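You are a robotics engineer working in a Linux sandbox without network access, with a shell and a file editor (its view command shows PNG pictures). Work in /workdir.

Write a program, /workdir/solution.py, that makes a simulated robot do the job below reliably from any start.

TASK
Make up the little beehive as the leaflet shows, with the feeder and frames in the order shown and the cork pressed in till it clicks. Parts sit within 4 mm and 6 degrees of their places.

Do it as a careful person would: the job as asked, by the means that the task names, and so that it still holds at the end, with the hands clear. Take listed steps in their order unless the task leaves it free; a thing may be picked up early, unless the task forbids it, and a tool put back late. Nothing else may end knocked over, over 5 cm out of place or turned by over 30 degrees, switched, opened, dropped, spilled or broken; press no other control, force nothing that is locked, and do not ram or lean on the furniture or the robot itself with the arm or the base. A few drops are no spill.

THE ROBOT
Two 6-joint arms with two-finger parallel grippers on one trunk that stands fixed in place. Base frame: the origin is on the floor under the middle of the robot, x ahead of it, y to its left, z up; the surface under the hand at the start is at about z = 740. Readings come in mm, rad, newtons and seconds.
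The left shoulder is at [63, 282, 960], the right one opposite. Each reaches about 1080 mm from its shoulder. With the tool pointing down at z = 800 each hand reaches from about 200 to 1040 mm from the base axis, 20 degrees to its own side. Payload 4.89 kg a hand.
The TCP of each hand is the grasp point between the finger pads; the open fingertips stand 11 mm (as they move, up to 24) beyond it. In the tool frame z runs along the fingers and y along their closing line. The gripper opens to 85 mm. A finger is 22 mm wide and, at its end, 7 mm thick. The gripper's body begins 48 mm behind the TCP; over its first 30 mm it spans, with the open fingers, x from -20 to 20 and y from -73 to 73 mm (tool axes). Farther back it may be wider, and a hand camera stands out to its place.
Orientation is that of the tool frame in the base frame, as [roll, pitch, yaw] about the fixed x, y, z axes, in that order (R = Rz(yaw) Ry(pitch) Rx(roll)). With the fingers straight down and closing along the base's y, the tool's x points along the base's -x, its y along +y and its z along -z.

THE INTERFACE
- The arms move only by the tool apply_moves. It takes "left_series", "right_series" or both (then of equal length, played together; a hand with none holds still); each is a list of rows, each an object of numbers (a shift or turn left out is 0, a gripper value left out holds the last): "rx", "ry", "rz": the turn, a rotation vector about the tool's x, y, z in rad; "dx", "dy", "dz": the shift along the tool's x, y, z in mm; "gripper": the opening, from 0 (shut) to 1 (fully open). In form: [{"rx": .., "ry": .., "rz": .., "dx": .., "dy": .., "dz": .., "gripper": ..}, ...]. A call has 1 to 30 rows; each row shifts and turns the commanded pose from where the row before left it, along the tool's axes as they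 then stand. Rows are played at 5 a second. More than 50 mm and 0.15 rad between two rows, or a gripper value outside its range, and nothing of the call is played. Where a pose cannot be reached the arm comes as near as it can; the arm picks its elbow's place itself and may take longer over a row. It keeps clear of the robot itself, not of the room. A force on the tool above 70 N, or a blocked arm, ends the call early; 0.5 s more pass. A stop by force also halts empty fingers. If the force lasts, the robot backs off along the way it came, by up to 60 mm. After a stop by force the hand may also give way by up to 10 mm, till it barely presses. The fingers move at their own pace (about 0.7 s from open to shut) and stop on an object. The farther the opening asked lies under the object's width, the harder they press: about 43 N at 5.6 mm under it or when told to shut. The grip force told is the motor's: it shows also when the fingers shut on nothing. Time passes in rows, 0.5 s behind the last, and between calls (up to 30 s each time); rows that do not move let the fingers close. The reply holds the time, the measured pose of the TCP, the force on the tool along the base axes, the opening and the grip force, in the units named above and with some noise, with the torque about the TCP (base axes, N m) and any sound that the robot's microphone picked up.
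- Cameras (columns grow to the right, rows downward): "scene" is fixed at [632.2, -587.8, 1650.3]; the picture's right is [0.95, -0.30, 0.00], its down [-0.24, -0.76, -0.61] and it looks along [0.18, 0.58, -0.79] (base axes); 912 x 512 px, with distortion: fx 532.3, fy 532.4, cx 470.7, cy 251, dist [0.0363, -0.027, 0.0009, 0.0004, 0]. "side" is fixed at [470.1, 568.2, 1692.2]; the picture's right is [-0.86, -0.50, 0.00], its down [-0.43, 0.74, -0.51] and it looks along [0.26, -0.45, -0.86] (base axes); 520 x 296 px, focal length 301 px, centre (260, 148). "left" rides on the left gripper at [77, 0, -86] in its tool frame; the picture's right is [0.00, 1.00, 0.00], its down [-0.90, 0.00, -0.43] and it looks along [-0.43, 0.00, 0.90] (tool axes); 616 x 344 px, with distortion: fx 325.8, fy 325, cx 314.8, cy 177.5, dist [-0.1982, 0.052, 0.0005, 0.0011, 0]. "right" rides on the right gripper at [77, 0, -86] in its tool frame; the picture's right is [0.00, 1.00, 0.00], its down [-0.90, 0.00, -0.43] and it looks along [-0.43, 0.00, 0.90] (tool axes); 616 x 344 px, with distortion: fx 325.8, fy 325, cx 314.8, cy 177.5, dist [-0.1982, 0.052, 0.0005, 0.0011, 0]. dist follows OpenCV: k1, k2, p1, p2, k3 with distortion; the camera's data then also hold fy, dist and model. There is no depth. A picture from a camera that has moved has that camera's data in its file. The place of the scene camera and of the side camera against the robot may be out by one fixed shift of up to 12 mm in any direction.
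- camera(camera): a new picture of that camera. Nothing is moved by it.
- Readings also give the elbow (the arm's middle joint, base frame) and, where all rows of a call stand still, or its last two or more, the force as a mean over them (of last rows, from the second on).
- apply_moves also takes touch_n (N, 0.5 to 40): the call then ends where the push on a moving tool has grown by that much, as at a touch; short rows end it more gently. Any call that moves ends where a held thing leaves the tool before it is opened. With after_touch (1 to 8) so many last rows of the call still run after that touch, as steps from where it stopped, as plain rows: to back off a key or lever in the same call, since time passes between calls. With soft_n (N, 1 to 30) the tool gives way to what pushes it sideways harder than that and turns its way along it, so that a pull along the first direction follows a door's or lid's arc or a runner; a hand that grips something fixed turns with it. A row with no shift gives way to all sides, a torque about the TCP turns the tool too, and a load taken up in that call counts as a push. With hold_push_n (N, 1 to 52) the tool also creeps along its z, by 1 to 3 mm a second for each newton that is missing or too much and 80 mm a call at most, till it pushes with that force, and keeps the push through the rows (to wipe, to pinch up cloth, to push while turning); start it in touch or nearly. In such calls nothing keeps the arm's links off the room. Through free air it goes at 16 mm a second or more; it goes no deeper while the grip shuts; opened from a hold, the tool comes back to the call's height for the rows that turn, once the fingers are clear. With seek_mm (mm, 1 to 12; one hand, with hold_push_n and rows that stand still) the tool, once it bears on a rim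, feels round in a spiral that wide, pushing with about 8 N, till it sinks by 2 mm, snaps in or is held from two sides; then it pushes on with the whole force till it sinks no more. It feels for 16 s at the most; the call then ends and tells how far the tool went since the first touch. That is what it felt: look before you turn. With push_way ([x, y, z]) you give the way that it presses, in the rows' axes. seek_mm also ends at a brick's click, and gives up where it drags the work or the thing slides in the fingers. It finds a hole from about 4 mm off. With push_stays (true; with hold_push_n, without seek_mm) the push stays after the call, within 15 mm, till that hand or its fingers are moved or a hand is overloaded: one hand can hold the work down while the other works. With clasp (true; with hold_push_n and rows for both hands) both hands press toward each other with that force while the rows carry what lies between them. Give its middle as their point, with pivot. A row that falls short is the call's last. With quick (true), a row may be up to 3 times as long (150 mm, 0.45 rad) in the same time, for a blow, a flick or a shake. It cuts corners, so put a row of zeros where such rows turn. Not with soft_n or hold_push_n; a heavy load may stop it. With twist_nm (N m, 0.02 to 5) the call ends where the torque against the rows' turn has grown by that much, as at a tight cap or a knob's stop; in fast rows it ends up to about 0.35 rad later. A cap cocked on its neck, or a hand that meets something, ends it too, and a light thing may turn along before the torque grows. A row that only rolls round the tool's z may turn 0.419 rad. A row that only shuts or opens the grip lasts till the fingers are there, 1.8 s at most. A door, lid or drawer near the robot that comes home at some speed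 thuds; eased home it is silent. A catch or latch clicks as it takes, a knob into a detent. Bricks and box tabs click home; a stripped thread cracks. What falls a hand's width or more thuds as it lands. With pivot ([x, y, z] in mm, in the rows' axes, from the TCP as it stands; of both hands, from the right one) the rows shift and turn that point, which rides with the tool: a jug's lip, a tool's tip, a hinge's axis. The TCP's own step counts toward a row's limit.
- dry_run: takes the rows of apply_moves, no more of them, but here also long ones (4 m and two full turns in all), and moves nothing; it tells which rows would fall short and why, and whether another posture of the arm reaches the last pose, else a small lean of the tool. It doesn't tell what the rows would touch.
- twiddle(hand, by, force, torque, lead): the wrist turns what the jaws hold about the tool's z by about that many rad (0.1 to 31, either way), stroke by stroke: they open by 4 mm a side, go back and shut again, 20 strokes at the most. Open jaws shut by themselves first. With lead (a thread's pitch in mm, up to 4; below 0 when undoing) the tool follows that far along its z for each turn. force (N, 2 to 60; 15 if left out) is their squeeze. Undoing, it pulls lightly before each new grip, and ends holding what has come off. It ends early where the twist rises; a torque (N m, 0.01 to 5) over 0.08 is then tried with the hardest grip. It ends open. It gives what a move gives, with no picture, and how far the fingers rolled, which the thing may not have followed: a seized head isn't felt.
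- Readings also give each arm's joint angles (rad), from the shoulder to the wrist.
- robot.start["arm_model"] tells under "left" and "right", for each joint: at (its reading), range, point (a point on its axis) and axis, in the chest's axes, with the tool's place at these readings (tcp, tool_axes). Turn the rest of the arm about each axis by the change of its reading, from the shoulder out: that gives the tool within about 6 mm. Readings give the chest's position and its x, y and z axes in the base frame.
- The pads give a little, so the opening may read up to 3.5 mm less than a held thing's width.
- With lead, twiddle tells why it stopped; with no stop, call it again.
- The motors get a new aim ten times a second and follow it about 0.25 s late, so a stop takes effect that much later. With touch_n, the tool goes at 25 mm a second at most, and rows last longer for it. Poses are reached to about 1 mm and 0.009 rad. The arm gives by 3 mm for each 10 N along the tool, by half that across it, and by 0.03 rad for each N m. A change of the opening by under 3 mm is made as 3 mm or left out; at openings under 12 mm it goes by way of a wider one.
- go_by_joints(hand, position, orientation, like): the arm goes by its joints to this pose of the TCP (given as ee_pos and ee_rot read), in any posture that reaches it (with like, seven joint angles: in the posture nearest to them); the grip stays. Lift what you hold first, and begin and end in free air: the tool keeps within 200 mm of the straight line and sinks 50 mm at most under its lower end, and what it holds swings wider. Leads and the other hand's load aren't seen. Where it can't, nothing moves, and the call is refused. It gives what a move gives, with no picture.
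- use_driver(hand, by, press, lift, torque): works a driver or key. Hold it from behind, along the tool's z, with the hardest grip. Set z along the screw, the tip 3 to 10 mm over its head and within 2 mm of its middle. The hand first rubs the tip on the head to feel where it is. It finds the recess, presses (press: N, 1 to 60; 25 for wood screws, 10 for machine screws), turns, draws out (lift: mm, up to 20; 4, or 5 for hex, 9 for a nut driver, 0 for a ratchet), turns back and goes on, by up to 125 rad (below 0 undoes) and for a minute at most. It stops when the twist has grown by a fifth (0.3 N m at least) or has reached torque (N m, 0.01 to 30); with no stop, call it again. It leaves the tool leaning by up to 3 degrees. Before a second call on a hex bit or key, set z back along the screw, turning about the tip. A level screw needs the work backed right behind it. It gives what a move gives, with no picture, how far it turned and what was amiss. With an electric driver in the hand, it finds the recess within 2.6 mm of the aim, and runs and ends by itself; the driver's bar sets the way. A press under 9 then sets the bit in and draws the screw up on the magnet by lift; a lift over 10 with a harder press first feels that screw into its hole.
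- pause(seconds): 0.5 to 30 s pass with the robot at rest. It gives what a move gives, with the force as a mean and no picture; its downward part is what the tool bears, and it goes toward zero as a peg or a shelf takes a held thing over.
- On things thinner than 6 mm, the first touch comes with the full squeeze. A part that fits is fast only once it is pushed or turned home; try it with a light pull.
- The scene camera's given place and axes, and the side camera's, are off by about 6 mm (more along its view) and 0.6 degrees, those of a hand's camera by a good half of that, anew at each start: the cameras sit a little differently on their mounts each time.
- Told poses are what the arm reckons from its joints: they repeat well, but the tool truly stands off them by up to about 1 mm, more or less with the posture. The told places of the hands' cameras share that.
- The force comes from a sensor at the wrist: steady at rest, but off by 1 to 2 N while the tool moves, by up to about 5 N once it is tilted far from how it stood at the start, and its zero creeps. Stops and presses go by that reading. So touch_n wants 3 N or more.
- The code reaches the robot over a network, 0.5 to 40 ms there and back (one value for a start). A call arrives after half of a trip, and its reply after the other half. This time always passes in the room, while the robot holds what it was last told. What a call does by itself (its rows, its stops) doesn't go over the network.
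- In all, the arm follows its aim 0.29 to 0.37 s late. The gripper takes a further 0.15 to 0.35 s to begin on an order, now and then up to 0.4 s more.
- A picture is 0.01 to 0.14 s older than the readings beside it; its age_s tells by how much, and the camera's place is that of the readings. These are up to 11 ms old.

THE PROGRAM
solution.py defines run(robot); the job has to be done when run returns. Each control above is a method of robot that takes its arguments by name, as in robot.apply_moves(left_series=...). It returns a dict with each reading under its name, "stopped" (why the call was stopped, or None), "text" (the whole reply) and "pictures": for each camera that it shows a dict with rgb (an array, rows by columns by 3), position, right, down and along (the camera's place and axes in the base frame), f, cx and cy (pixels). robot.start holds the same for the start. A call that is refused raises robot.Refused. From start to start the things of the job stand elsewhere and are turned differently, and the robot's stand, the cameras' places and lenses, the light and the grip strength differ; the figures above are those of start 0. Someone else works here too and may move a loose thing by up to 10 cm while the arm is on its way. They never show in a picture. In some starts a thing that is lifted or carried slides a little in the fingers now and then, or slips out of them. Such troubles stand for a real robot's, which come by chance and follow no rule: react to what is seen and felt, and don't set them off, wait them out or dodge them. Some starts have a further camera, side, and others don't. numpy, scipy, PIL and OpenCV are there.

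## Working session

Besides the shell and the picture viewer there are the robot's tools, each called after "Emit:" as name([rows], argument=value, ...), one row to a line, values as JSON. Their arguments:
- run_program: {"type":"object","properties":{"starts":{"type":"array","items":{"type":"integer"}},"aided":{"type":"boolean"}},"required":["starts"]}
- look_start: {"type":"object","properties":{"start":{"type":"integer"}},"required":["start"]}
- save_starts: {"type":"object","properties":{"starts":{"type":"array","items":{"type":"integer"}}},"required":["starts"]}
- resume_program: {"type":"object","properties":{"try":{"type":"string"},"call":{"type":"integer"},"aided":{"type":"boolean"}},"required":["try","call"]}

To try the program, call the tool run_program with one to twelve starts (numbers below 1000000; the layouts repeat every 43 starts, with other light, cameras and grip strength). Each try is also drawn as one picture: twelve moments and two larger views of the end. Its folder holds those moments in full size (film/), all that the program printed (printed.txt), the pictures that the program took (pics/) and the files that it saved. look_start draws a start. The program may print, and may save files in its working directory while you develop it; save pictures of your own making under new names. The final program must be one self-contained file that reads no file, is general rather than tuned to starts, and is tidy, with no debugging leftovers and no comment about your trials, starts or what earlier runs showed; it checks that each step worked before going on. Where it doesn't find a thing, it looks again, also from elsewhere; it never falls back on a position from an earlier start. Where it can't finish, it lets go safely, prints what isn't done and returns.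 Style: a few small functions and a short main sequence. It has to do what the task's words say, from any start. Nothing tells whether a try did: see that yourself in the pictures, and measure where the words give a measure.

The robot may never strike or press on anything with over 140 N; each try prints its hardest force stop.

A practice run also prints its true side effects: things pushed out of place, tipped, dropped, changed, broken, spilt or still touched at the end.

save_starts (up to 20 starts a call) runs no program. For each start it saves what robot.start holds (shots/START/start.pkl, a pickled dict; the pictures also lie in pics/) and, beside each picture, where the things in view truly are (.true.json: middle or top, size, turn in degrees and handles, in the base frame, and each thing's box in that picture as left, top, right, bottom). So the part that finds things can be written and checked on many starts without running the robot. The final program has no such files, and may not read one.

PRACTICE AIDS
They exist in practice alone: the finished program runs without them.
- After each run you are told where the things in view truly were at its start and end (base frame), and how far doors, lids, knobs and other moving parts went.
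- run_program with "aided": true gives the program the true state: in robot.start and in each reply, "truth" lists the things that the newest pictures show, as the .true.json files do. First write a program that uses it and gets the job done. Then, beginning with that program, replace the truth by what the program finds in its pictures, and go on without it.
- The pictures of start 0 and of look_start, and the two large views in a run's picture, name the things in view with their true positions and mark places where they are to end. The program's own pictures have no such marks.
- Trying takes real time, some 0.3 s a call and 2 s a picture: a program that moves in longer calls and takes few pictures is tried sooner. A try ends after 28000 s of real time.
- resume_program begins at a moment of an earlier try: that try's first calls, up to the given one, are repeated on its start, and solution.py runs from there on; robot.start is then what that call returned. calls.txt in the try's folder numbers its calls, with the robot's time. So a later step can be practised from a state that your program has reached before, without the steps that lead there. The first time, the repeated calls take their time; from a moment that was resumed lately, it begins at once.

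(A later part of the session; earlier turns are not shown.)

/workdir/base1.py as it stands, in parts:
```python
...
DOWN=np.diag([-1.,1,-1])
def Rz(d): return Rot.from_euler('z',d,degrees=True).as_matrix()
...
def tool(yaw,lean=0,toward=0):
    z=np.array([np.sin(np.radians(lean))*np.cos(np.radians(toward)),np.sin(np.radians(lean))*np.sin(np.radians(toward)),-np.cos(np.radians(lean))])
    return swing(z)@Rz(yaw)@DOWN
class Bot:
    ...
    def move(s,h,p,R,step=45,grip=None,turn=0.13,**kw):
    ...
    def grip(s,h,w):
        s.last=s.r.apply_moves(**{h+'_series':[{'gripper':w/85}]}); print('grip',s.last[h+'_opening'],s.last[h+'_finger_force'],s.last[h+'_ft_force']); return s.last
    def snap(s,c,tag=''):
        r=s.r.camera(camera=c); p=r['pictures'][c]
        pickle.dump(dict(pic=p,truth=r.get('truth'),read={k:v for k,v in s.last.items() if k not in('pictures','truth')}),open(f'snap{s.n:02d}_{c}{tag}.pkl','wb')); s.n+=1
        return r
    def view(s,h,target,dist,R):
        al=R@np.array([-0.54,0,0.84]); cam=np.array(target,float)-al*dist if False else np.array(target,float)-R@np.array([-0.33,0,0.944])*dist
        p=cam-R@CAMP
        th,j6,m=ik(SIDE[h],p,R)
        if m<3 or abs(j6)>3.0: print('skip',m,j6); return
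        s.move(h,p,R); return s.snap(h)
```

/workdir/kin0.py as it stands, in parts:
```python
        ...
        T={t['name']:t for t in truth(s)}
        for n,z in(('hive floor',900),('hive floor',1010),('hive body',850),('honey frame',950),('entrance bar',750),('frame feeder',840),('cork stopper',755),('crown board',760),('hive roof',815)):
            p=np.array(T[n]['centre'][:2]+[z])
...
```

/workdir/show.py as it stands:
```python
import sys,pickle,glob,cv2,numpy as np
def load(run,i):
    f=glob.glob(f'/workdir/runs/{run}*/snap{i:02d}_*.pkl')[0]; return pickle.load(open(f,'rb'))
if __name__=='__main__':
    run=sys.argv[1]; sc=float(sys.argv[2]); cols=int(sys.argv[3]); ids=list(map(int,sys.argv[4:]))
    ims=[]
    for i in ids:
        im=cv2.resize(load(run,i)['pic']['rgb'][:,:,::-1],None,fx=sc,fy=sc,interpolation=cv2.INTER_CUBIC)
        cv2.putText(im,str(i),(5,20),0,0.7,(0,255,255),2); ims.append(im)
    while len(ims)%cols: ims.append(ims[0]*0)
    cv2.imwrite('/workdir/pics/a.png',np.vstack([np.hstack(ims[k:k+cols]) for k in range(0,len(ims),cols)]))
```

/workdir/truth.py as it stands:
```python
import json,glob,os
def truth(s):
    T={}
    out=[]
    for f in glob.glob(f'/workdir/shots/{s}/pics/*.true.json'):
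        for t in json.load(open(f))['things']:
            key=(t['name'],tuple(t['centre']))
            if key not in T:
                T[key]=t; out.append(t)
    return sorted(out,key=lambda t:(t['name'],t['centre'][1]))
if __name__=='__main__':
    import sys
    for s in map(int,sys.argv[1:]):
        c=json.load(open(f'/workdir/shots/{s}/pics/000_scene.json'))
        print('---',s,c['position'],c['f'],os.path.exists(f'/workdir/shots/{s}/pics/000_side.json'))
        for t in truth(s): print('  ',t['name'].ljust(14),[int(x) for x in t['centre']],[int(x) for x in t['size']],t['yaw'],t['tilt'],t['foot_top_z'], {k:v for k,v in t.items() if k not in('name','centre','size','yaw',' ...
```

```bash
cd /workdir; cat > geo.py <<'E'
import itertools
import cv2
import numpy as np
from scipy.spatial import ConvexHull
from scipy.spatial.transform import Rotation

def pose(p=(0,0,0),rx=0,ry=0,rz=0):
    T=np.eye(4); T[:3,:3]=Rotation.from_euler('xyz',[rx,ry,rz],degrees=True).as_matrix(); T[:3,3]=p; return T
inv=np.linalg.inv
def apply(T,P): return np.asarray(P,float)@T[:3,:3].T+T[:3,3]
def unit(v): return v/np.linalg.norm(v,axis=-1,keepdims=True)
def twist(x):
    T=np.eye(4); T[:3,:3]=Rotation.from_rotvec(x[3:]).as_matrix(); T[:3,3]=x[:3]; return T
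def box(x,y,z):
    return np.array(list(itertools.product(*[(-s,s) if np.isscalar(s) else s for s in (x,y,z)])),float)
def lathe(*rings):
    a=np.linspace(0,2*np.pi,24,endpoint=False)
    return np.vstack([np.c_[r*np.cos(a),r*np.sin(a),z+0*a] for r,z in rings])
def along_x(x,outline): return np.array([(e,y,z) for e in ((-x,x) if np.isscalar(x) else x) for y,z in outline],float)
def along_y(y,outline): return along_x(y,outline)[:,[1,0,2]]
def mirror(solids,axis):
    flip=np.where(np.arange(3)==axis,-1,1)
    return solids+[s*flip for s in solids]

class Shape:
    def __init__(self,**coloured):
        planes,self.first,edges=[],[],[]
        self.solids=[]
        for colour,solids in coloured.items():
            for v in solids:
                hull=ConvexHull(v); self.solids.append((v,colour))
                self.first.append(sum(map(len,planes)))
                planes.append(np.unique(hull.equations.round(5),axis=0))
                for i,js in enumerate(hull.neighbors):
                    for j in js[js>i]:
                        n,m=hull.equations[[i,j],:3]
                        if n@m<0.999:
                            a,b=v[np.intersect1d(hull.simplices[i],hull.simplices[j])]
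                            k=int(np.linalg.norm(b-a)/4)+1
                            edges+=[(a+(b-a)*t,unit(b-a),n,m,a,b) for t in (np.arange(k)+.5)/k]
        self.planes=np.vstack(planes)
        e=np.array(edges)
        P,n,m=e[:,0],e[:,2],e[:,3]
        keep=(self.distance(P+.4*n)>.2)&(self.distance(P+.4*m)>.2)
        for a,b in((n,m),(m,n)):
            keep&=self.distance(P+.4*unit(b-a*np.sum(a*b,1,keepdims=True))-.1*a)>0
        self.edges=e[keep]
    def distance(self,P):
        d=P@self.planes[:,:3].T+self.planes[:,3]
        return np.maximum.reduceat(d,self.first,axis=1).min(1)
    def hides(self,eye,P):
        d=(P-eye)@self.planes[:,:3].T; h=self.planes[:,:3]@eye+self.planes[:,3]
        t=-h/np.where(d==0,1e-9,d)
        enter=np.maximum.reduceat(np.where(d<0,t,0),self.first,axis=1)
        leave=np.minimum.reduceat(np.where(d>=0,t,9),self.first,axis=1)
        margin=1/np.linalg.norm(P-eye,axis=1,keepdims=True)
        return ((enter<leave-.3*margin)&(enter<1-margin)).any(1)
    def seen_edges(self,eye):
        P,_,n,m=self.edges.transpose(1,0,2)[:4]
        a,b=np.sum(n*(eye-P),1)>0,np.sum(m*(eye-P),1)>0
        e=self.edges[(a!=b)|(a&b&(np.sum(n*m,1)<.8))]
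        return e[~self.hides(eye,e[:,0])]

class View:
    def __init__(self,pic):
        self.rgb=pic['rgb']; T=np.eye(4)
        T[:3,:3]=Rotation.from_matrix(np.array([pic['right'],pic['down'],pic['along']]).T).as_matrix(); T[:3,3]=pic['position']
        self.told=T; self.T=T
        self.f=np.array([pic['f'],pic.get('fy',pic['f'])]); self.c=np.array([pic['cx'],pic['cy']]); self.dist=pic.get('dist',np.zeros(5))
        self.log=np.log(cv2.GaussianBlur(self.rgb.astype(np.float32),(0,0),.6)+25)
        self.mask=np.ones(self.rgb.shape[:2],np.float32)
    def pixels(self,q):
        z=np.maximum(q[...,2],1); x,y=q[...,0]/z,q[...,1]/z; r=x*x+y*y
        k1,k2,p1,p2,k3=self.dist; r=np.minimum(r,3); g=1+r*(k1+r*(k2+r*k3))
        return np.stack([x*g+2*p1*x*y+p2*(r+2*x*x),y*g+p1*(r+2*y*y)+2*p2*x*y],-1)*self.f+self.c+PIXOFF
    def project(self,P): return self.pixels(apply(inv(self.T),P))
PIXOFF=-0.5
def sample(img,uv):
    uv=uv.astype(np.float32)
    return cv2.remap(img,uv[...,0],uv[...,1],cv2.INTER_LINEAR,borderValue=0)
def match(view,shape,T,reach,others=()):
    """edge points (part frame), image normals, matched pixel, strength"""
    eye=view.T[:3,3]
    e=shape.seen_edges(apply(inv(T),eye)); P=apply(T,e[:,0])
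    ok=np.ones(len(P),bool)
    for s,U in others: ok&=~s.hides(apply(inv(U),eye),apply(inv(U),P))
    uv=view.project(P); t=view.project(apply(T,e[:,0]+e[:,1]))-uv
    n=unit(t[:,::-1]*[1,-1]+1e-9)
    ok&=sample(view.mask,uv[:,None]+n[:,None]*np.array([-reach-2,0,reach+2])[:,None]).min(1)>.99
    e,uv,n=e[ok],uv[ok],n[ok]
    if not len(e): return e,n,uv,np.zeros(0)
    s=np.arange(-reach-1.5,reach+1.6,.5); side=n[:,::-1]*[1,-1]
    prof=sum(sample(view.log,uv[:,None]+n[:,None]*s[:,None]+k*side[:,None]) for k in(-1.5,0,1.5))/3
    g=np.linalg.norm(prof[:,4:]-prof[:,:-4],axis=2); s=s[2:-2]
    peak=(g[:,1:-1]>=g[:,:-2])&(g[:,1:-1]>g[:,2:])
    val=np.where(peak,np.minimum(g[:,1:-1],.3)*np.exp(-(s[1:-1]/reach)**2),0); i=val.argmax(1)+1; k=np.arange(len(e))
    a,b,c=g[k,i-1],g[k,i],g[k,i+1]
    off=s[i]+.25*np.clip((a-c)/(a-2*b+c-1e-6),-1,1)
    w=np.clip((b-.05)/.15,0,1)*(val.max(1)>0)
    return e,n,uv+n*off[:,None],w
def draw(view,items,sc=2):
    im=cv2.resize(view.rgb[:,:,::-1],None,fx=sc,fy=sc,interpolation=cv2.INTER_CUBIC)
    for shape,T in items:
        e=shape.seen_edges(apply(inv(T),view.T[:3,3])); P=apply(T,e[:,0]); ok=apply(inv(view.T),P)[:,2]>20
        for s,U in items:
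            if s is not shape or U is not T: ok&=~s.hides(apply(inv(U),view.T[:3,3]),apply(inv(U),P))
        for u in view.project(P[ok]):
            if abs(u).max()<2000: cv2.circle(im,tuple(((u+.5)*sc-.5).round().astype(int).tolist()),1,(255,0,255),-1)
    return im
E
cat > models0.py <<'E'
from geo import *
from importlib import reload
FB,FR=20,36
floor=Shape(pine=[box(117,(-122,82),(12,FB)),box(105,(70,82),(FB,FR))]+mirror([box((105,117),82,(FB,FR)),box((95,105),(-66,-60),(FB,FB+12)),box((101,117),(-122,82),(0,12))],0),
  steel=mirror([along_y(y,[(118,12),(119.5,12),(119.5,42),(118,42)]) for y in((-82,-58),(58,82))]+[along_y(y,[(118,42),(119.5,42),(123.5,51.5),(122,52)]) for y in((-82,-58),(58,82))]+mirror([along_x((105,117),[(83,20),(84.5,20),(84.5,42),(83,42)]),along_x((105,117),[(83,42),(84.5,42),(88.5,51.5),(87,52)])],1),0))
body=Shape(green=mirror([box((105,117),82,(0,115))],0)+mirror([box(105,(70,82),(0,100)),box(105,(76,82),(100,115))],1),
  steel=mirror([box((x-7,x+7),(70,76),(100,110)) for x in np.arange(-2.5,3)*38],1))
crown=Shape(pine=[box(117,82,(0,6)),lathe((20,6),(20,23))]+mirror([box((105,117),82,(6,20))],0)+mirror([box(105,(70,82),(6,20))],1))
roof=Shape(grey=[along_x(126,[(-92,0),(92,0),(92,32),(0,62),(-92,32)])]+mirror([along_x(134,[(0,62),(0,65),(100,33),(100,30)])],1),green=[box(134,9,(62,84))])
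bar=Shape(red=[box(102,7,(6,15.5))]+mirror([box((25,102),7,(0,6))],0))
cork=Shape(cork=[lathe((10,0),(12,14)),lathe((16,14),(16,27))])
def frame(c): return Shape(**{c:[box(10,74,(-10,0))]+mirror([box(10,(56,63),(-97,-10))],1)+[box(10,56,(-97,-90)),box(4,56,(-90,-10))]})
honey=frame('yellow'); brood=frame('brown')
feeder=Shape(white=[box(10,74,(-10,0)),box(11,62,(-95,-28))]+mirror([box(10,(56,62),(-28,-10))],1))
holder=Shape(pine=mirror([box((118,128),82,(0,100))],0)+mirror([box(118,(68,82),(85,99))]+[box((x-9,x+9),(62,76),(99,107)) for x in np.arange(-2.5,3)*44],1))
leaflet=Shape(white=[apply(pose(rx=-25),box(210,(0,3),(0,292)))])
S={'hive floor':(floor,(0,-16.75,26)),'hive body':(body,(0,0,57.5)),'crown board':(crown,(0,0,11.5)),'hive roof':(roof,(0,0,42)),'entrance bar':(bar,(0,0,8)),'cork stopper':(cork,(0,0,13.3)),'honey frame':(honey,(0,0,-48.5)),'brood frame':(brood,(0,0,-48.5)),'frame feeder':(feeder,(0,0,-47.5)),'frame holder':(holder,(0,0,53.5)),'hive leaflet':(leaflet,(0,96,132))}
def items(truth):
    out=[]
    for t in truth:
        if t['name'] in S and not t['tilt']:
            s,c=S[t['name']]; T=pose(t['centre'],rz=t['yaw'])@pose(-np.array(c))
            if 'frame' not in t['name'] or 'holder' in t['name']: T[2,3]=740
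            out.append((t['name'],s,T))
    return out
E
cat > fit0.py <<'E'
import sys,pickle
from models0 import *
from show import load
from truth import truth
ids=[i for i in range(31)]
D={i:load('006',i) for i in ids}
V={i:View(D[i]['pic']) for i in ids}
for v in V.values():
    m=v.mask
    for s in(0,1):
        poly=np.array([(175,222),(207,222),(208,262),(185,344),(5,344),(25,305),(115,285),(145,245)])
        if s: poly[:,0]=620-poly[:,0]
        cv2.fillPoly(m,[poly],0)
hand={i:0 if i<20 else 1 for i in ids}
it=items(truth(18)); names=[a for a,_,_ in it]; shapes=[s for _,s,_ in it]; Ts=[T for _,_,T in it]
cal=[np.eye(4),np.eye(4)]
def step(reach,use):
    global cal
    n=12+6*len(Ts); H=np.zeros((n,n)); g=np.zeros(n); tot=0; cnt=0
    for i in ids:
        v=V[i]; v.T=v.told@cal[hand[i]]
        for k,(s,T) in enumerate(zip(shapes,Ts)):
            if np.linalg.norm(T[:3,3]-v.T[:3,3])>420: continue
            e,nn,uv,w=match(v,s,T,reach,[(a,b) for j,(a,b) in enumerate(zip(shapes,Ts)) if j!=k])
            if len(e)<5: continue
            def res(x): return np.sum(nn*(v.pixels(apply(inv(v.T@twist(x[:6]))@T@twist(x[6:]),e[:,0]))-uv),1)
            r=res(np.zeros(12)); J=np.array([(res(np.eye(12)[a]*1e-4)-r)/1e-4 for a in range(12)]).T
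            if names[k] not in use: J[:,:6]=0
            w=w/(1+(r/(reach/4))**2)
            ix=np.r_[6*hand[i]+np.arange(6),12+6*k+np.arange(6)]
            H[np.ix_(ix,ix)]+=J.T@(J*w[:,None]); g[ix]+=J.T@(r*w); tot+=(w*r*r).sum(); cnt+=w.sum()
    pr=np.r_[np.tile([.1]*3+[1e3]*3,2),np.concatenate([[.01,.01,1e9 if 'frame' not in a or 'holder' in a else .1,1e12,1e12,10] for a in names])]
    x=-np.linalg.solve(H+np.diag(pr),g)
    cal=[cal[h]@twist(x[6*h:6*h+6]) for h in(0,1)]
    for k in range(len(Ts)): Ts[k]=Ts[k]@twist(x[12+6*k:18+6*k])
    print(reach,np.sqrt(tot/cnt).round(2),int(cnt),[np.r_[c[:3,3],np.degrees(Rotation.from_matrix(c[:3,:3]).as_rotvec())].round(2).tolist() for c in cal])
def edges(name,reach=4):
    k=names.index(name); s,T=shapes[k],Ts[k]; acc={}
    for i in ids:
        v=V[i]; v.T=v.told@cal[hand[i]]
        if np.linalg.norm(T[:3,3]-v.T[:3,3])>400: continue
        e,nn,uv,w=match(v,s,T,reach,[(a,b) for j,(a,b) in enumerate(zip(shapes,Ts)) if j!=k])
        if len(e)<5: continue
        f=lambda d:np.sum(nn*(v.project(apply(T,e[:,0]+d))-uv),1)
        r=f(0); J=np.array([(f(np.eye(3)[a]*.01)-r)/.01 for a in range(3)]).T
        for ee,rr,jj,ww in zip(e,r,J,w):
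            sg=np.sign(ee[4,:2]+ee[5,:2]); sg[sg==0]=1; sg=np.r_[sg,1]
            if name=='hive floor': sg[1]=1
            key=tuple(sorted([tuple((ee[4]*sg).round(1).tolist()),tuple((ee[5]*sg).round(1).tolist())]))
            acc.setdefault(key,[]).append(np.r_[jj*sg,rr,ww])
    print(name)
    for key,a in sorted(acc.items()):
        a=np.array(a)
        if a[:,4].sum()<MINW: continue
        d=np.zeros(3)
        for sc in(3,2,1,.7,.5,.5):
            r=a[:,3]+a[:,:3]@d; w=a[:,4]/(1+(r/sc)**2); H=a[:,:3].T@(a[:,:3]*w[:,None])+np.eye(3)*.5
            d=-np.linalg.solve(H,a[:,:3].T@(w*a[:,3]))
        print('  ',key,d.round(1),int(w.sum()),'/',len(a))
MINW=40
if __name__=='__main__':
    try: cal,Ts=pickle.load(open('fit0.pkl','rb')); R=(3,2,2)
    except Exception: R=(8,6,4,3,2)
    for r in R: step(r,('hive body','crown board','hive floor','entrance bar'))
    pickle.dump((cal,Ts),open('fit0.pkl','wb'))
    for a,T in zip(names,Ts): print(a,apply(T,S[a][1]).round(1),np.degrees(np.arctan2(T[1,0],T[0,0])).round(1),end='; ')
    for a in sys.argv[1:]: edges(a)
E
cat > ov0.py <<'E'
from fit0 import *
import fit0
cal,Ts=pickle.load(open('fit0.pkl','rb'))
ims=[]
for a in sys.argv[1:]:
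    i,x,y,sc=map(int,a.split(','))
    V[i].T=V[i].told@cal[hand[i]]
    im=draw(V[i],list(zip(shapes,Ts)),sc); W,H=600,440
    x0=int(np.clip(x*sc-W/2,0,im.shape[1]-W)); y0=int(np.clip(y*sc-H/2,0,im.shape[0]-H))
    ims.append(im[y0:y0+H,x0:x0+W])
while len(ims)%3: ims.append(ims[0]*0)
cv2.imwrite('pics/a.png',np.vstack([np.hstack(ims[k:k+3]) for k in range(0,len(ims),3)]))
E
rm -f fit0.pkl; time python3 fit0.py; python3 ov0.py 3,310,160,5 6,300,160,4 7,330,160,5 12,310,110,3 16,310,140,2 17,320,160,4 24,300,140,3 30,250,70,3 29,310,110,2
```

```text
8 1.78 16140 [[0.41, -0.77, -0.09, -0.19, 0.17, -0.13], [-0.03, 0.83, -0.86, 0.09, 0.02, 0.14]]
6 1.39 15542 [[0.77, -1.25, -0.36, -0.3, 0.23, -0.19], [0.32, 1.1, -1.41, 0.09, -0.02, 0.19]]
4 1.04 13354 [[1.04, -1.43, -0.6, -0.34, 0.23, -0.2], [0.76, 1.18, -1.52, 0.09, -0.1, 0.18]]
3 0.84 11637 [[1.23, -1.46, -0.78, -0.34, 0.23, -0.2], [1.14, 1.18, -1.66, 0.06, -0.16, 0.16]]
2 0.62 8970 [[1.35, -1.41, -0.91, -0.34, 0.22, -0.19], [1.39, 1.17, -1.71, 0.06, -0.19, 0.11]]
brood frame [751.  214.2 798.4] -94.2; brood frame [763.7 390.2 799.8] -94.1; cork stopper [779.7  -7.6 753.3] -48.5; crown board [ 524.3 -308.7  751.5] 77.1; entrance bar [843.7  34.  748. ] 86.8; frame feeder [753.7 258.8 800.6] -94.1; frame holder [756.8 302.9 793.5] -94.1; hive body [553.1 348.2 797.5] -91.1; hive floor [549.    2.9 766. ] -85.2; hive roof [ 746.8 -309.3  782. ] -89.6; honey frame [756.5 302.8 800.6] -94.2; honey frame [760.3 346.3 801. ] -94.2; 
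real	0m8.512s
user	0m7.370s
sys	0m0.406s
```

View /workdir/pics/a.png

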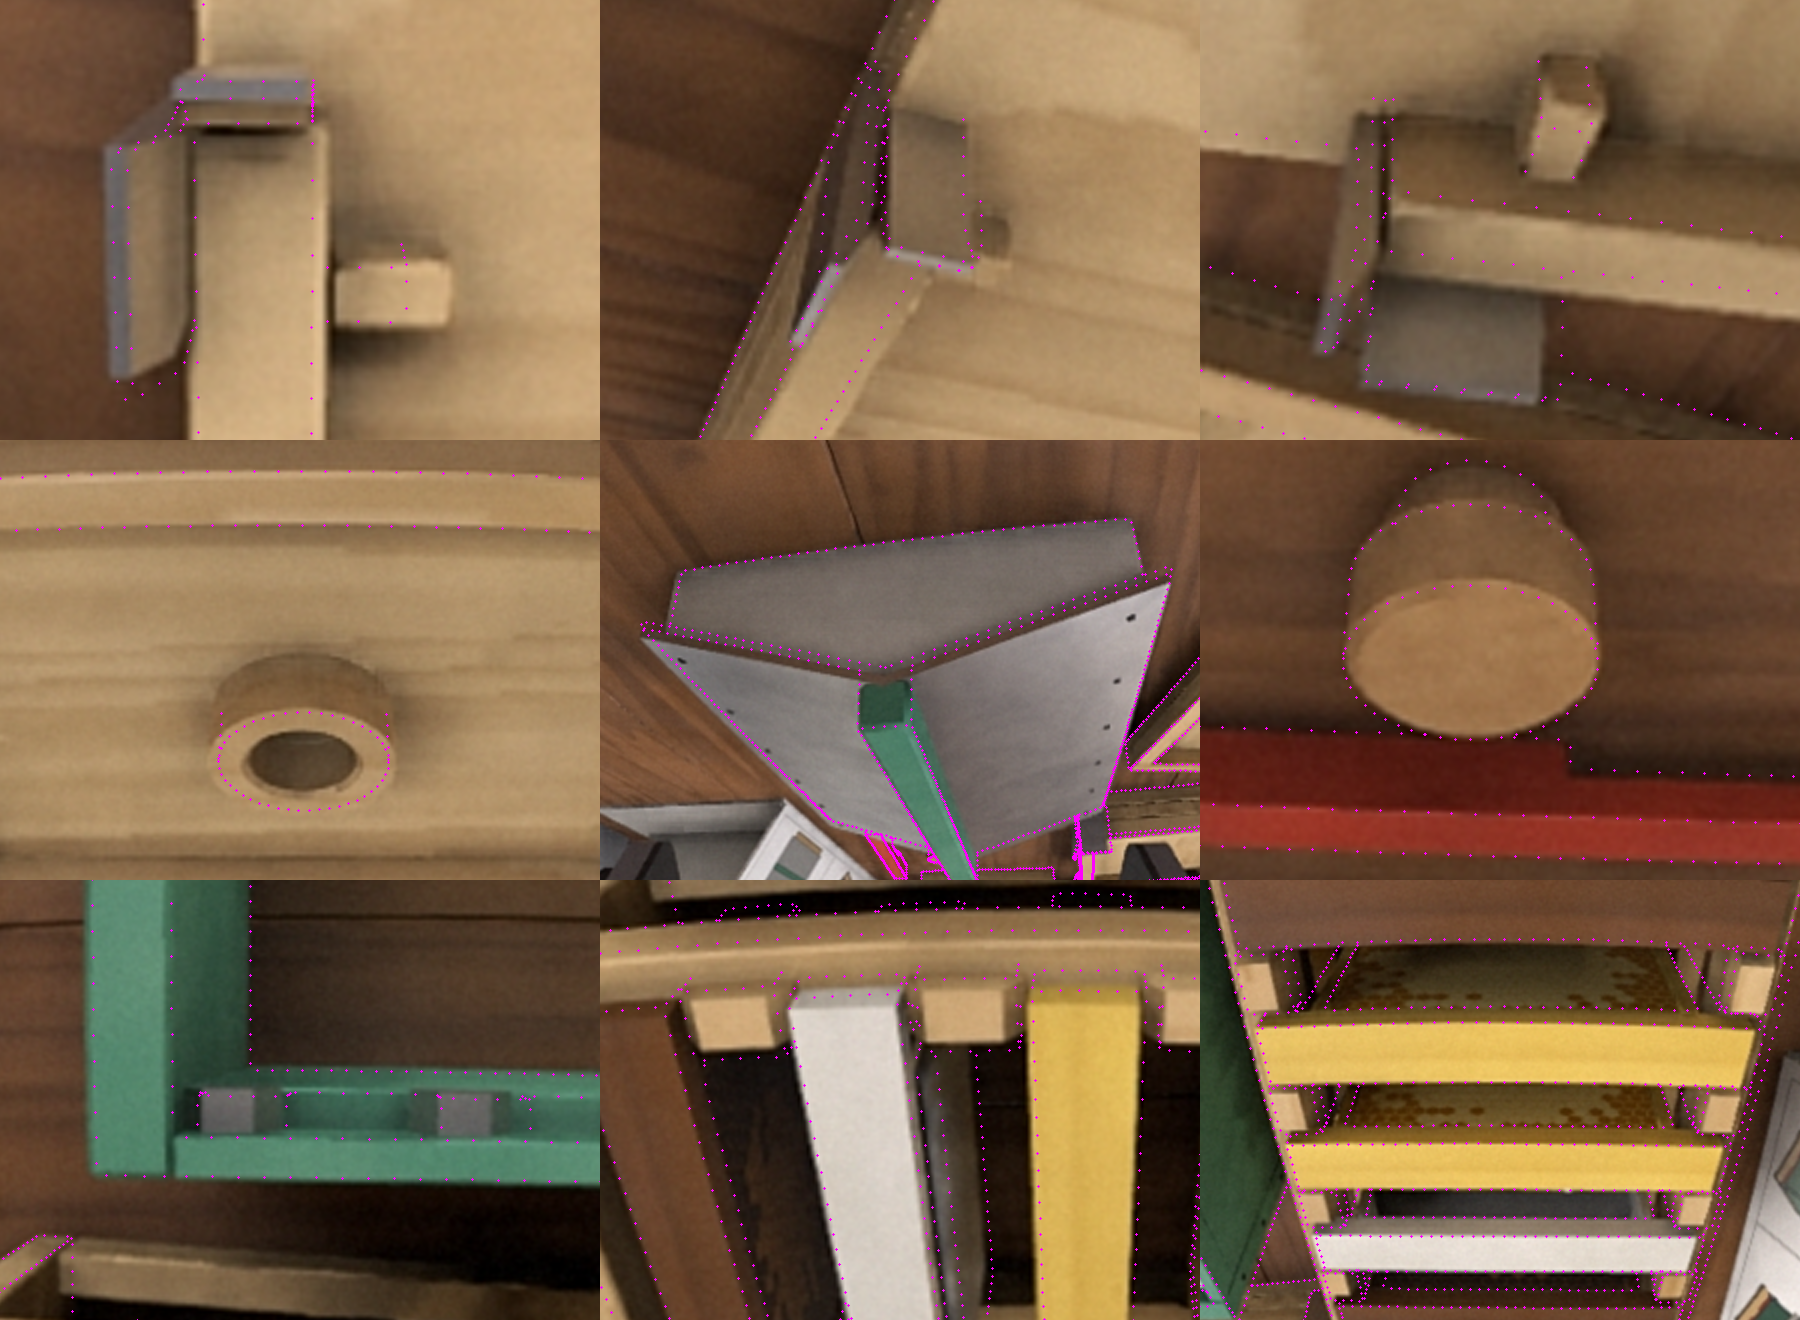

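```bash
cd /workdir; python3 fit0.py 'hive floor' 'hive body' 'crown board' 'hive roof' 'entrance bar' 'frame holder' 'honey frame' 'frame feeder' | sed 's/\.0\b//g' | cut -c1-200
```

```text
3 0.82 12066 [[1.48, -1.38, -1, -0.33, 0.21, -0.19], [1.79, 1.07, -1.99, 0.01, -0.25, 0.06]]
2 0.61 9366 [[1.56, -1.29, -1.12, -0.31, 0.2, -0.19], [2.03, 0.94, -2.19, -0.04, -0.28, 0.01]]
2 0.6 9600 [[1.62, -1.21, -1.21, -0.3, 0.19, -0.18], [2.19, 0.77, -2.41, -0.11, -0.29, -0.03]]
brood frame [751.1 214.2 798.7] -94.3; brood frame [763.6 390.1 800.5] -93.9; cork stopper [779.   -7.2 753.3] -46.2; crown board [ 524.2 -308.7  751.5] 77.1; entrance bar [843.7  33.9 748. ] 86.8; fr
   ((-117, -122, 12), (117, -122, 12)) [0.  0.8 0.6] 46 / 51
   ((-117, -122, 20), (117, -122, 20)) [ 0.  -0.   3.1] 304 / 348
   ((-117, 82, 12), (117, 82, 12)) [ 0.  -0.5  0.4] 42 / 45
   ((-105, 70, 36), (105, 70, 36)) [-0.  -1.9  3.2] 231 / 365
   ((-105, 82, 36), (105, 82, 36)) [ 0.   1.8 -1.8] 147 / 371
   ((95, -66, 20), (95, -66, 32)) [-1.1 -1.1  0. ] 13 / 49
   ((105, -88.5, 51.5), (117, -88.5, 51.5)) [ 0.  -0.2  0.7] 32 / 43
   ((105, -87, 52), (117, -87, 52)) [ 0.   0.5 -1.2] 31 / 43
   ((105, -84.5, 20), (105, -84.5, 42)) [-0.7  1.2 -0. ] 21 / 66
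   ((105, -83, 20), (105, -83, 42)) [ 0.4 -0.2 -0. ] 26 / 66
   ((105, -82, 20), (105, -82, 36)) [ 0.4 -0.1  0. ] 23 / 50
   ((105, -82, 36), (105, 82, 36)) [-1.5 -0.   3. ] 274 / 511
   ((117, -122, 0), (117, 82, 0)) [ 0.3 -0.   1.3] 120 / 197
   ((117, -122, 20), (117, 82, 20)) [ 0.4 -0.   3. ] 61 / 91
   ((117, -82, 36), (117, 82, 36)) [ 0.3 -0.   3.5] 204 / 433
   ((119.5, 58, 12), (119.5, 58, 42)) [-1.4 -0.1 -0. ] 15 / 56
   ((122, -82, 52), (122, -58, 52)) [-0.3 -0.   0.3] 38 / 74
   ((122, 58, 52), (122, 82, 52)) [ 0.4 -0.  -0.6] 25 / 59
   ((123.5, -82, 51.5), (123.5, -58, 51.5)) [ 0.5 -0.   0.8] 55 / 75
   ((123.5, 58, 51.5), (123.5, 82, 51.5)) [0.8 0.  0.8] 34 / 59
hive body
   ((-105, 70, 0), (105, 70, 0)) [-0.  -0.7  0.9] 184 / 496
   ((-105, 70, 100), (105, 70, 100)) [-0.  -0.   0.7] 72 / 278
   ((-105, 76, 115), (105, 76, 115)) [ 0.  -0.4 -0.2] 163 / 481
   ((-105, 82, 0), (105, 82, 0)) [-0.   1.8 -0.5] 40 / 53
   ((-105, 82, 115), (105, 82, 115)) [-0.  -0.2  0.5] 159 / 458
   ((12, 70, 100), (12, 70, 110)) [ 0.5 -0.2  0. ] 15 / 49
   ((12, 70, 110), (26, 70, 110)) [-0.  -0.4 -1.1] 21 / 76
   ((26, 70, 100), (26, 70, 110)) [-0.3 -0.4 -0. ] 14 / 55
   ((50, 70, 100), (50, 70, 110)) [ 0.1 -0.3  0. ] 14 / 57
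   ((50, 70, 110), (64, 70, 110)) [-0.  -0.3 -1.2] 23 / 83
   ((64, 70, 100), (64, 70, 110)) [-0.  -0.5 -0. ] 15 / 58
   ((88, 70, 100), (88, 70, 110)) [-0.4 -0.5  0. ] 19 / 52
   ((88, 70, 110), (102, 70, 110)) [-0.  -0.3 -0.9] 15 / 68
   ((102, 70, 100), (102, 70, 110)) [-0.4 -0.1 -0. ] 12 / 47
   ((105, -82, 0), (105, 82, 0)) [ 0.3 -0.  -0.8] 100 / 340
   ((105, -82, 115), (105, 82, 115)) [-0.6 -0.  -1.4] 72 / 283
   ((105, 82, 115), (117, 82, 115)) [ 0.  -0.4  0.2] 15 / 43
   ((117, -82, 115), (117, 82, 115)) [ 0.9  0.  -1.2] 104 / 308
   ((117, 82, 0), (117, 82, 115)) [ 0.5 -1.9  0. ] 17 / 46
crown board
   ((-117, 82, 0), (117, 82, 0)) [-0.  -0.3  0.8] 142 / 152
   ((-105, 70, 20), (105, 70, 20)) [ 0.   0.1 -0.4] 464 / 644
   ((-105, 82, 20), (105, 82, 20)) [-0.  -0.  -0.1] 465 / 590
   ((0, 20, 23), (5.2, 19.3, 23)) [0.3 2.  0.6] 28 / 47
   ((14.1, 14.1, 23), (17.3, 10, 23)) [1.6 1.2 0.3] 31 / 48
   ((17.3, 10, 23), (19.3, 5.2, 23)) [1.9 0.8 0.2] 33 / 48
   ((19.3, 5.2, 23), (20, -0, 23)) [2.  0.3 0.2] 34 / 48
   ((105, -82, 20), (105, 82, 20)) [ 0.1 -0.  -0.4] 252 / 396
   ((105, 82, 20), (117, 82, 20)) [-0.  -0.2 -0.3] 61 / 77
   ((117, -82, 0), (117, 82, 0)) [-0.1 -0.   1. ] 83 / 107
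   ((117, -82, 20), (117, 82, 20)) [-0.1 -0.  -0.4] 348 / 432
hive roof
   ((-134, 9, 84), (134, 9, 84)) [-0.   0.1 -1.2] 370 / 569
   ((-134, 100, 30), (134, 100, 30)) [-0.  -0.2  1.9] 159 / 188
   ((-134, 100, 33), (134, 100, 33)) [-0.   1.   1.3] 475 / 723
   ((-126, 92, 0), (126, 92, 0)) [-0.   1.5  0.7] 146 / 162
   ((126, -92, 0), (126, 92, 0)) [-0.1 -0.  -0.3] 47 / 122
   ((126, 92, 0), (126, 92, 32)) [ 2.4 -0.1  0. ] 17 / 49
   ((134, 0, 62), (134, 100, 30)) [ 0.3 -0.1 -0.2] 47 / 101
   ((134, 0, 65), (134, 100, 33)) [0.3 0.1 0.4] 154 / 380
entrance bar
   ((-102, 7, 15.5), (102, 7, 15.5)) [ 0.   0.1 -0.1] 165 / 192
   ((25, 7, 0), (102, 7, 0)) [-0.  -0.3  0.1] 55 / 80
frame holder
   ((-118, 82, 85), (118, 82, 85)) [-0.  -0.9 -3.1] 43 / 204
   ((-118, 82, 99), (118, 82, 99)) [-0.  -0.5  0.5] 150 / 616
   ((13, 62, 99), (13, 62, 107)) [-0.8  1.6 -0. ] 21 / 65
   ((13, 62, 99), (31, 62, 99)) [ 0.  -0.8  1.1] 19 / 94
   ((13, 62, 107), (13, 76, 107)) [-0.   0.  -1.2] 38 / 108
   ((13, 62, 107), (31, 62, 107)) [ 0.   1.3 -0.2] 35 / 134
   ((13, 76, 99), (13, 76, 107)) [-0.3  0.7 -0. ] 14 / 55
   ((13, 76, 107), (31, 76, 107)) [-0.   0.2  0.3] 43 / 133
   ((31, 62, 99), (31, 62, 107)) [ 1.3 -0.6  0. ] 17 / 59
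   ((31, 62, 107), (31, 76, 107)) [ 0.2  0.  -1.4] 31 / 104
   ((57, 62, 99), (57, 62, 107)) [-0.3 -0.  -0. ] 14 / 65
   ((57, 62, 99), (75, 62, 99)) [-0.  -0.1  0.9] 20 / 91
   ((57, 62, 107), (57, 76, 107)) [-0.3  0.  -0.8] 39 / 105
   ((57, 62, 107), (75, 62, 107)) [ 0.  1. -1.] 34 / 127
   ((57, 76, 99), (57, 76, 107)) [-0.5 -1.   0. ] 18 / 66
   ((57, 76, 107), (75, 76, 107)) [-0.   0.2  0.1] 41 / 124
   ((75, 62, 99), (75, 62, 107)) [ 0.7 -0.5  0. ] 13 / 54
   ((75, 62, 107), (75, 76, 107)) [-0.1  0.  -1.2] 32 / 100
   ((101, 62, 99), (119, 62, 99)) [-0.   0.2  0.6] 14 / 57
   ((101, 62, 107), (101, 76, 107)) [ 0.   0.  -0.1] 14 / 68
   ((101, 62, 107), (119, 62, 107)) [ 0.   0.8 -0.6] 15 / 91
   ((101, 76, 99), (101, 76, 107)) [-1.3  0.1  0. ] 12 / 51
   ((101, 76, 107), (119, 76, 107)) [-0.   0.3  0.1] 17 / 89
   ((118, -82, 100), (118, 82, 100)) [-4.7 -0.   2.8] 38 / 313
   ((118, 82, 0), (118, 82, 100)) [-1.4  1.2 -0. ] 30 / 74
   ((119, 62, 107), (119, 76, 107)) [ 1.5  0.  -1.6] 11 / 72
   ((128, -82, 100), (128, 82, 100)) [ 0.1  0.  -3.2] 178 / 396
   ((128, 82, 0), (128, 82, 100)) [ 1.1 -2.8 -0. ] 47 / 131
honey frame
   ((-10, 74, 0), (10, 74, 0)) [0.  0.7 0.5] 38 / 102
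   ((10, -74, -10), (10, 74, -10)) [-0.5 -0.  -0.1] 90 / 234
   ((10, -74, 0), (10, 74, 0)) [ 0.4  0.  -0.1] 261 / 678
   ((10, -56, -97), (10, 56, -97)) [-2.5 -0.  -0.4] 51 / 143
   ((10, -56, -90), (10, 56, -90)) [-2.1 -0.  -0.6] 46 / 142
   ((10, 56, -97), (10, 56, -10)) [-1.   0.8  0. ] 43 / 187
   ((10, 63, -97), (10, 63, -10)) [-1.2  0.   0. ] 78 / 261
   ((10, 74, -10), (10, 74, 0)) [0.1 0.3 0. ] 24 / 63
frame feeder
   ((-10, 74, 0), (10, 74, 0)) [0.  0.6 0.7] 40 / 102
   ((10, -74, -10), (10, 74, -10)) [0.1 0.  0.3] 81 / 292
   ((10, -74, 0), (10, 74, 0)) [0.6 0.  0.3] 240 / 667
   ((10, 56, -28), (10, 56, -10)) [-0.5  0.3 -0. ] 30 / 67
   ((10, 62, -28), (10, 62, -10)) [-0.7 -0.3  0. ] 9 / 67
   ((10, 74, -10), (10, 74, 0)) [ 0.2 -1.1  0. ] 16 / 66
   ((11, -62, -95), (11, 62, -95)) [-0.8 -0.   0.1] 45 / 193
   ((11, -62, -28), (11, 62, -28)) [-0.2  0.   1.7] 74 / 230
   ((11, 62, -95), (11, 62, -28)) [-0.9 -0.2  0. ] 43 / 239
```

```bash
cd /workdir
cat base1.py > solution.py; cat >> solution.py <<'E'
def run(robot):
    b=Bot(robot)
    def at(c,yaw,p): return np.array(c,float)+Rz(yaw)@np.array(p,float)
    def rest(h):
        b.last=robot.pause(seconds=1); print('rest',b.last[h+'_ft_force'],b.last[h+'_torque'],b.last[h+'_ee_pos'],b.last[h+'_ee_rot'])
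    def tr(*names):
        r=robot.camera(camera='scene')
        print([(t['name'],t['centre'],t['yaw'],t['tilt'],t['foot_top_z']) for t in r['truth'] if t['name'] in names])
    FY=-85.2; F=at([549.3,2.7,740],FY,[0,16.75,0])
    b.move('left',[450,500,1100],DOWN)
    h='right'
    for w in (85,60,30,0):
        b.move(h,[700,-120,780],DOWN,grip=w) if w==85 else (b.move(h,[700,-120,775],DOWN,grip=w),b.grip(h,w))
        b.move(h,[700,-120,740],DOWN,touch_n=4); rest(h)
    print(b.last['text'])
    # bar
    b.move(h,[700,-120,900],DOWN,grip=35)
    R=tool(86.8); P=np.array([843.7,33.9,767])
    b.move(h,P+[0,0,100],R); b.snap(h); b.move(h,P,R); b.grip(h,0); b.move(h,P+[0,0,120],R); rest(h); b.snap(h) #0 1
    R=tool(FY+180); P=at(F,FY,[0,-75,23+27])
    b.move(h,P+[0,0,100],R); b.move(h,P+[0,0,25],R); b.snap(h); b.move(h,P-[0,0,5],R,touch_n=5); rest(h); b.grip(h,30); b.move(h,P+[0,0,100],R); b.snap(h) #2 3
    tr('entrance bar','hive floor')
    b.move(h,[450,-300,1100],DOWN)
    # body
    h='left'; B=[553.1,348,740]; BY=-91.1
    R=tool(BY); P=at(B,BY,[0,-76,114-8])
    b.move(h,P+[0,0,100],R,grip=45); rest(h); b.move(h,P,R); b.snap(h); b.grip(h,0); b.snap(h); b.move(h,P+[0,0,75],R); rest(h); b.snap(h); tr('hive body') #4 5 6
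    R=tool(FY); P=at(F,FY,[0,-76,39+106])
    b.move(h,P+[0,0,36],R); rest(h); b.snap(h); tr('hive body'); b.move(h,P-[0,0,8],R,touch_n=12); rest(h); b.snap(h); b.grip(h,35); b.move(h,P+[0,0,100],R); tr('hive body','hive floor','entrance bar') #7 8
    H=[756.8,302.9,740]; HY=-94.1
    for k,(s,t) in enumerate(((1,-2),(2,0),(-2,1),(0,-1),(-1,2))):
        R=tool(HY+90); P=at(H,HY,[44*s,0,109+12])
        b.move(h,P+[0,0,125],R,grip=34); b.move(h,P,R); b.grip(h,0); b.move(h,P+[0,0,165],R); rest(h); b.snap(h) #9...
        if k in(0,3):
            b.move(h,[600,150,1030],tool(0)); 
            for y in (70,40):
                b.move('right',[600,-30,990] if y==70 else [480,0,1000],tool(90,70,90) if y==70 else tool(50,65,50)); b.snap('right')
            b.move('right',[450,-300,1100],DOWN)
        R=tool(FY+90); P=at(F,FY,[38*t,0,39+110.5+12])
        b.move(h,P+[0,0,125],R); b.move(h,P+[0,0,20],R,step=20); b.move(h,P-[0,0,8],R,touch_n=6); rest(h); b.grip(h,28); b.move(h,P+[0,0,125],R); b.snap(h)
    tr('frame feeder','honey frame','brood frame','hive body')
    b.move(h,[450,500,1100],DOWN)
    h='right'; C=[524.3,-308.7,740]; CY=77.1
    R=tool(CY-90); P=at(C,CY,[0,0,6+22+2])
    b.move(h,P+[0,0,100],R,grip=65); b.move(h,P,R); b.grip(h,0); b.move(h,P+[0,0,180],R); rest(h); b.snap(h); tr('crown board')
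    R=tool(FY+90); P=at(F,FY,[0,0,39+114.5+30])
    b.move(h,P+[0,0,25],R); b.move(h,P-[0,0,8],R,touch_n=6); rest(h); b.grip(h,60); b.move(h,P+[0,0,100],R); b.snap(h); tr('crown board')
    R=tool(0); P=np.array([780,-8,740+14+24.])
    b.move(h,P+[0,0,200],R,grip=55); b.move(h,P,R); b.grip(h,0); b.move(h,P+[0,0,200],R); rest(h); b.snap(h)
    P=at(F,FY,[0,0,39+114.5+23+24])
    b.move(h,P+[0,0,30],R); b.snap(h); b.move(h,P-[0,0,8],R,touch_n=8); rest(h); tr('cork stopper')
    for f in (15,25,35,45):
        b.last=robot.apply_moves(right_series=[{}]*8,hold_push_n=f); print(f,b.last['text'].replace('\n',' | '),[k for k in b.last if k[:4] not in('left','righ')]); tr('cork stopper')
    b.grip(h,50); b.move(h,P+[0,0,100],R); b.snap(h); tr('cork stopper','crown board')
    R=tool(-89.6); P=np.array([746.8,-309.2,740+67+24.])
    b.move(h,P+[0,0,150],R,grip=45); b.move(h,P,R); b.grip(h,0); b.move(h,P+[0,0,215],R); rest(h); b.snap(h); tr('hive roof')
    R=tool(FY); P=at(F,FY,[0,0,215+91])
    b.move(h,P,R); b.move(h,P-[0,0,40],R,touch_n=12); b.move(h,P-[0,0,80],R,touch_n=12) if not b.last['stopped'] else 0; rest(h); b.grip(h,45); b.move(h,P+[0,0,60],R); b.snap(h); tr('hive roof')
    b.move(h,[450,-300,1100],DOWN)
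E
```

```text
(no output)
```

Emit:
run_program(starts=[18], aided=true)

```text
start 18: the program ran to its end; ended at 252 s after 186 calls; force stops 0; side effects: none; picture: runs/007_start18/film.png
truly, at the start (base frame, mm): hive floor middle [550.0, 2.0, 766.0], turned -85.0 degrees; entrance bar middle [844.0, 33.0, 748.0], turned 87.0 degrees; hive body middle [553.0, 347.0, 797.0], turned -91.0 degrees; frame feeder middle [754.0, 259.0, 801.0], turned -94.0 degrees; honey frame middle [761.0, 347.0, 800.0], turned -94.0 degrees; brood frame middle [764.0, 391.0, 800.0], turned -94.0 degrees; brood frame middle [751.0, 215.0, 800.0], turned -94.0 degrees; honey frame middle [757.0, 303.0, 800.0], turned -94.0 degrees; crown board middle [525.0, -309.0, 751.0], turned 77.0 degrees; hive roof middle [747.0, -309.0, 782.0], turned -90.0 degrees; cork stopper middle [781.0, -8.0, 753.0], turned -51.0 degrees; frame holder middle [757.0, 303.0, 793.0], turned -94.0 degrees
truly, at the end (base frame, mm): hive floor middle [550.0, 2.0, 766.0], turned -85.0 degrees; entrance bar middle [492.0, -1.0, 772.0], turned 95.0 degrees; hive body middle [566.0, 7.0, 843.0], turned -85.0 degrees; frame feeder middle [560.0, 81.0, 854.0], turned -85.0 degrees; honey frame middle [573.0, -69.0, 846.0], turned -85.0 degrees; brood frame middle [569.0, -31.0, 848.0], turned -85.0 degrees; brood frame middle [566.0, 7.0, 849.0], turned -85.0 degrees; honey frame middle [562.0, 44.0, 851.0], turned -85.0 degrees; crown board middle [569.0, 8.0, 913.0], turned 95.0 degrees; hive roof middle [566.0, 10.0, 939.0], turned -85.0 degrees; cork stopper middle [569.0, 7.0, 925.0], turned -52.0 degrees
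08, 1.634, 1.578, -0.541] | left_elbow: [-36.1, 354.9, 1369.2] | right_ee_pos: [567.2, 4.2, 947.8] | right_ee_rot: [3.115, 0.005, 3.14] | right_ft_force: [-3.9, -6.6, 45.8] | right_mean force: [-3.44, -6.17, 43.76] | right_torque: [0.59, 0.31, 0.02] | right_opening: 31.7 | right_finger_force: 37.8 | right_joint angles: [0.485, 0.447, 0.0, 1.532, 1.995, 1.55, 0.487] | right_elbow: [218.8, -328.0, 1343.1] | right joints allow a turn about the tool's z of: [2.443, -3.491] | chest position: [-0.9, -0.2, 959.8] | chest axes: [[1.0, 0.0, 0.001], [0.0, 1.0, 0.0002], [-0.001, -0.0002, 1.0]] ['stopped', 'text', 't', 'chest position', 'chest axes', 'truth', 'pictures']
[('cork stopper', [569.0, 4.0, 925.0], -53.0, 3, [911.0, 939.0])]
grip 50.4 0.0 [0.4, -0.1, -0.1]
right to [ 566.    4. 1040.] err [ -1.3   3.  -22. ] 1.54 m182 F [0.1, -0.5, -0.6] T [0.06, 0.04, -0.02] o 50.4 t 227.8 
[('crown board', [569.0, 5.0, 912.0], 95.0, 3, [895.0, 930.0]), ('cork stopper', [569.0, 5.0, 925.0], -53.0, 3, [911.0, 940.0])]
right to [ 747. -309.  981.] err [-0.2 -0.4  0.7] 0.36 m177 F [-0.4, -0.6, -0.3] T [0.07, -0.02, -0.01] o 45.2 t 231.2 
right to [ 747. -309.  831.] err [ 0.7 -1.1 -0.6] 0.42 m223 F [-0.6, -0.2, 0.0] T [0.01, -0.08, -0.01] o 45.2 t 232.7 
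grip 17.9 38.4 [0.2, -0.7, -0.2]
right to [ 747. -309. 1046.] err [-0.7  0.7  0.1] 0.31 m148 F [0.2, 0.1, -4.9] T [-0.03, 0.03, -0.02] o 17.9 t 236.7 
rest [-0.1, -0.1, -4.6] [-0.03, 0.01, -0.02] [746.1, -308.7, 1046.0] [3.138, 0.002, 1.579]
[('hive roof', [746.0, -303.0, 998.0], -90.0, 0, [955.0, 1041.0])]
right to [ 566.    4. 1046.] err [0.5 0.5 0.8] 0.1 m179 F [0.8, -0.7, -4.4] T [0.08, 0.11, -0.01] o 17.9 t 240.7 
right to [ 566.    4. 1006.] err [ 0.7 -0.6  0.3] 0.13 m199 F [0.2, -0.2, -4.1] T [-0.01, 0.04, -0.01] o 17.9 t 243.0 
STOP stopped in row 1 (right hand): the force on the tool changed by as much as was asked; the commanded pose now lies on the row's line, as far along as the tool got
right to [566.   4. 966.] err [-0.2 -0.9 21.3] 0.56 m216 F [0.4, -0.7, -2.3] T [0.07, -0.04, 0.03] o 17.9 t 244.9 
rest [-0.3, -1.1, -2.3] [0.28, -0.12, 0.01] [565.9, 3.4, 987.6] [-3.138, -0.007, 1.658]
grip 45.5 0.1 [-0.1, -0.6, -0.6]
right to [ 566.    4. 1106.] err [ 0.4 -0.  -0.4] 0.4 m146 F [-0.2, -0.2, -0.8] T [0.02, -0.02, -0.01] o 45.5 t 248.9 
[('hive roof', [566.0, 10.0, 939.0], -85.0, 1, [895.0, 983.0])]
right to [ 450. -300. 1100.] err [ 0.2  0.  -0.6] 0.1 m340 F [0.3, 0.3, -0.1] T [-0.06, 0.08, -0.01] o 45.5 t 252.1
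```

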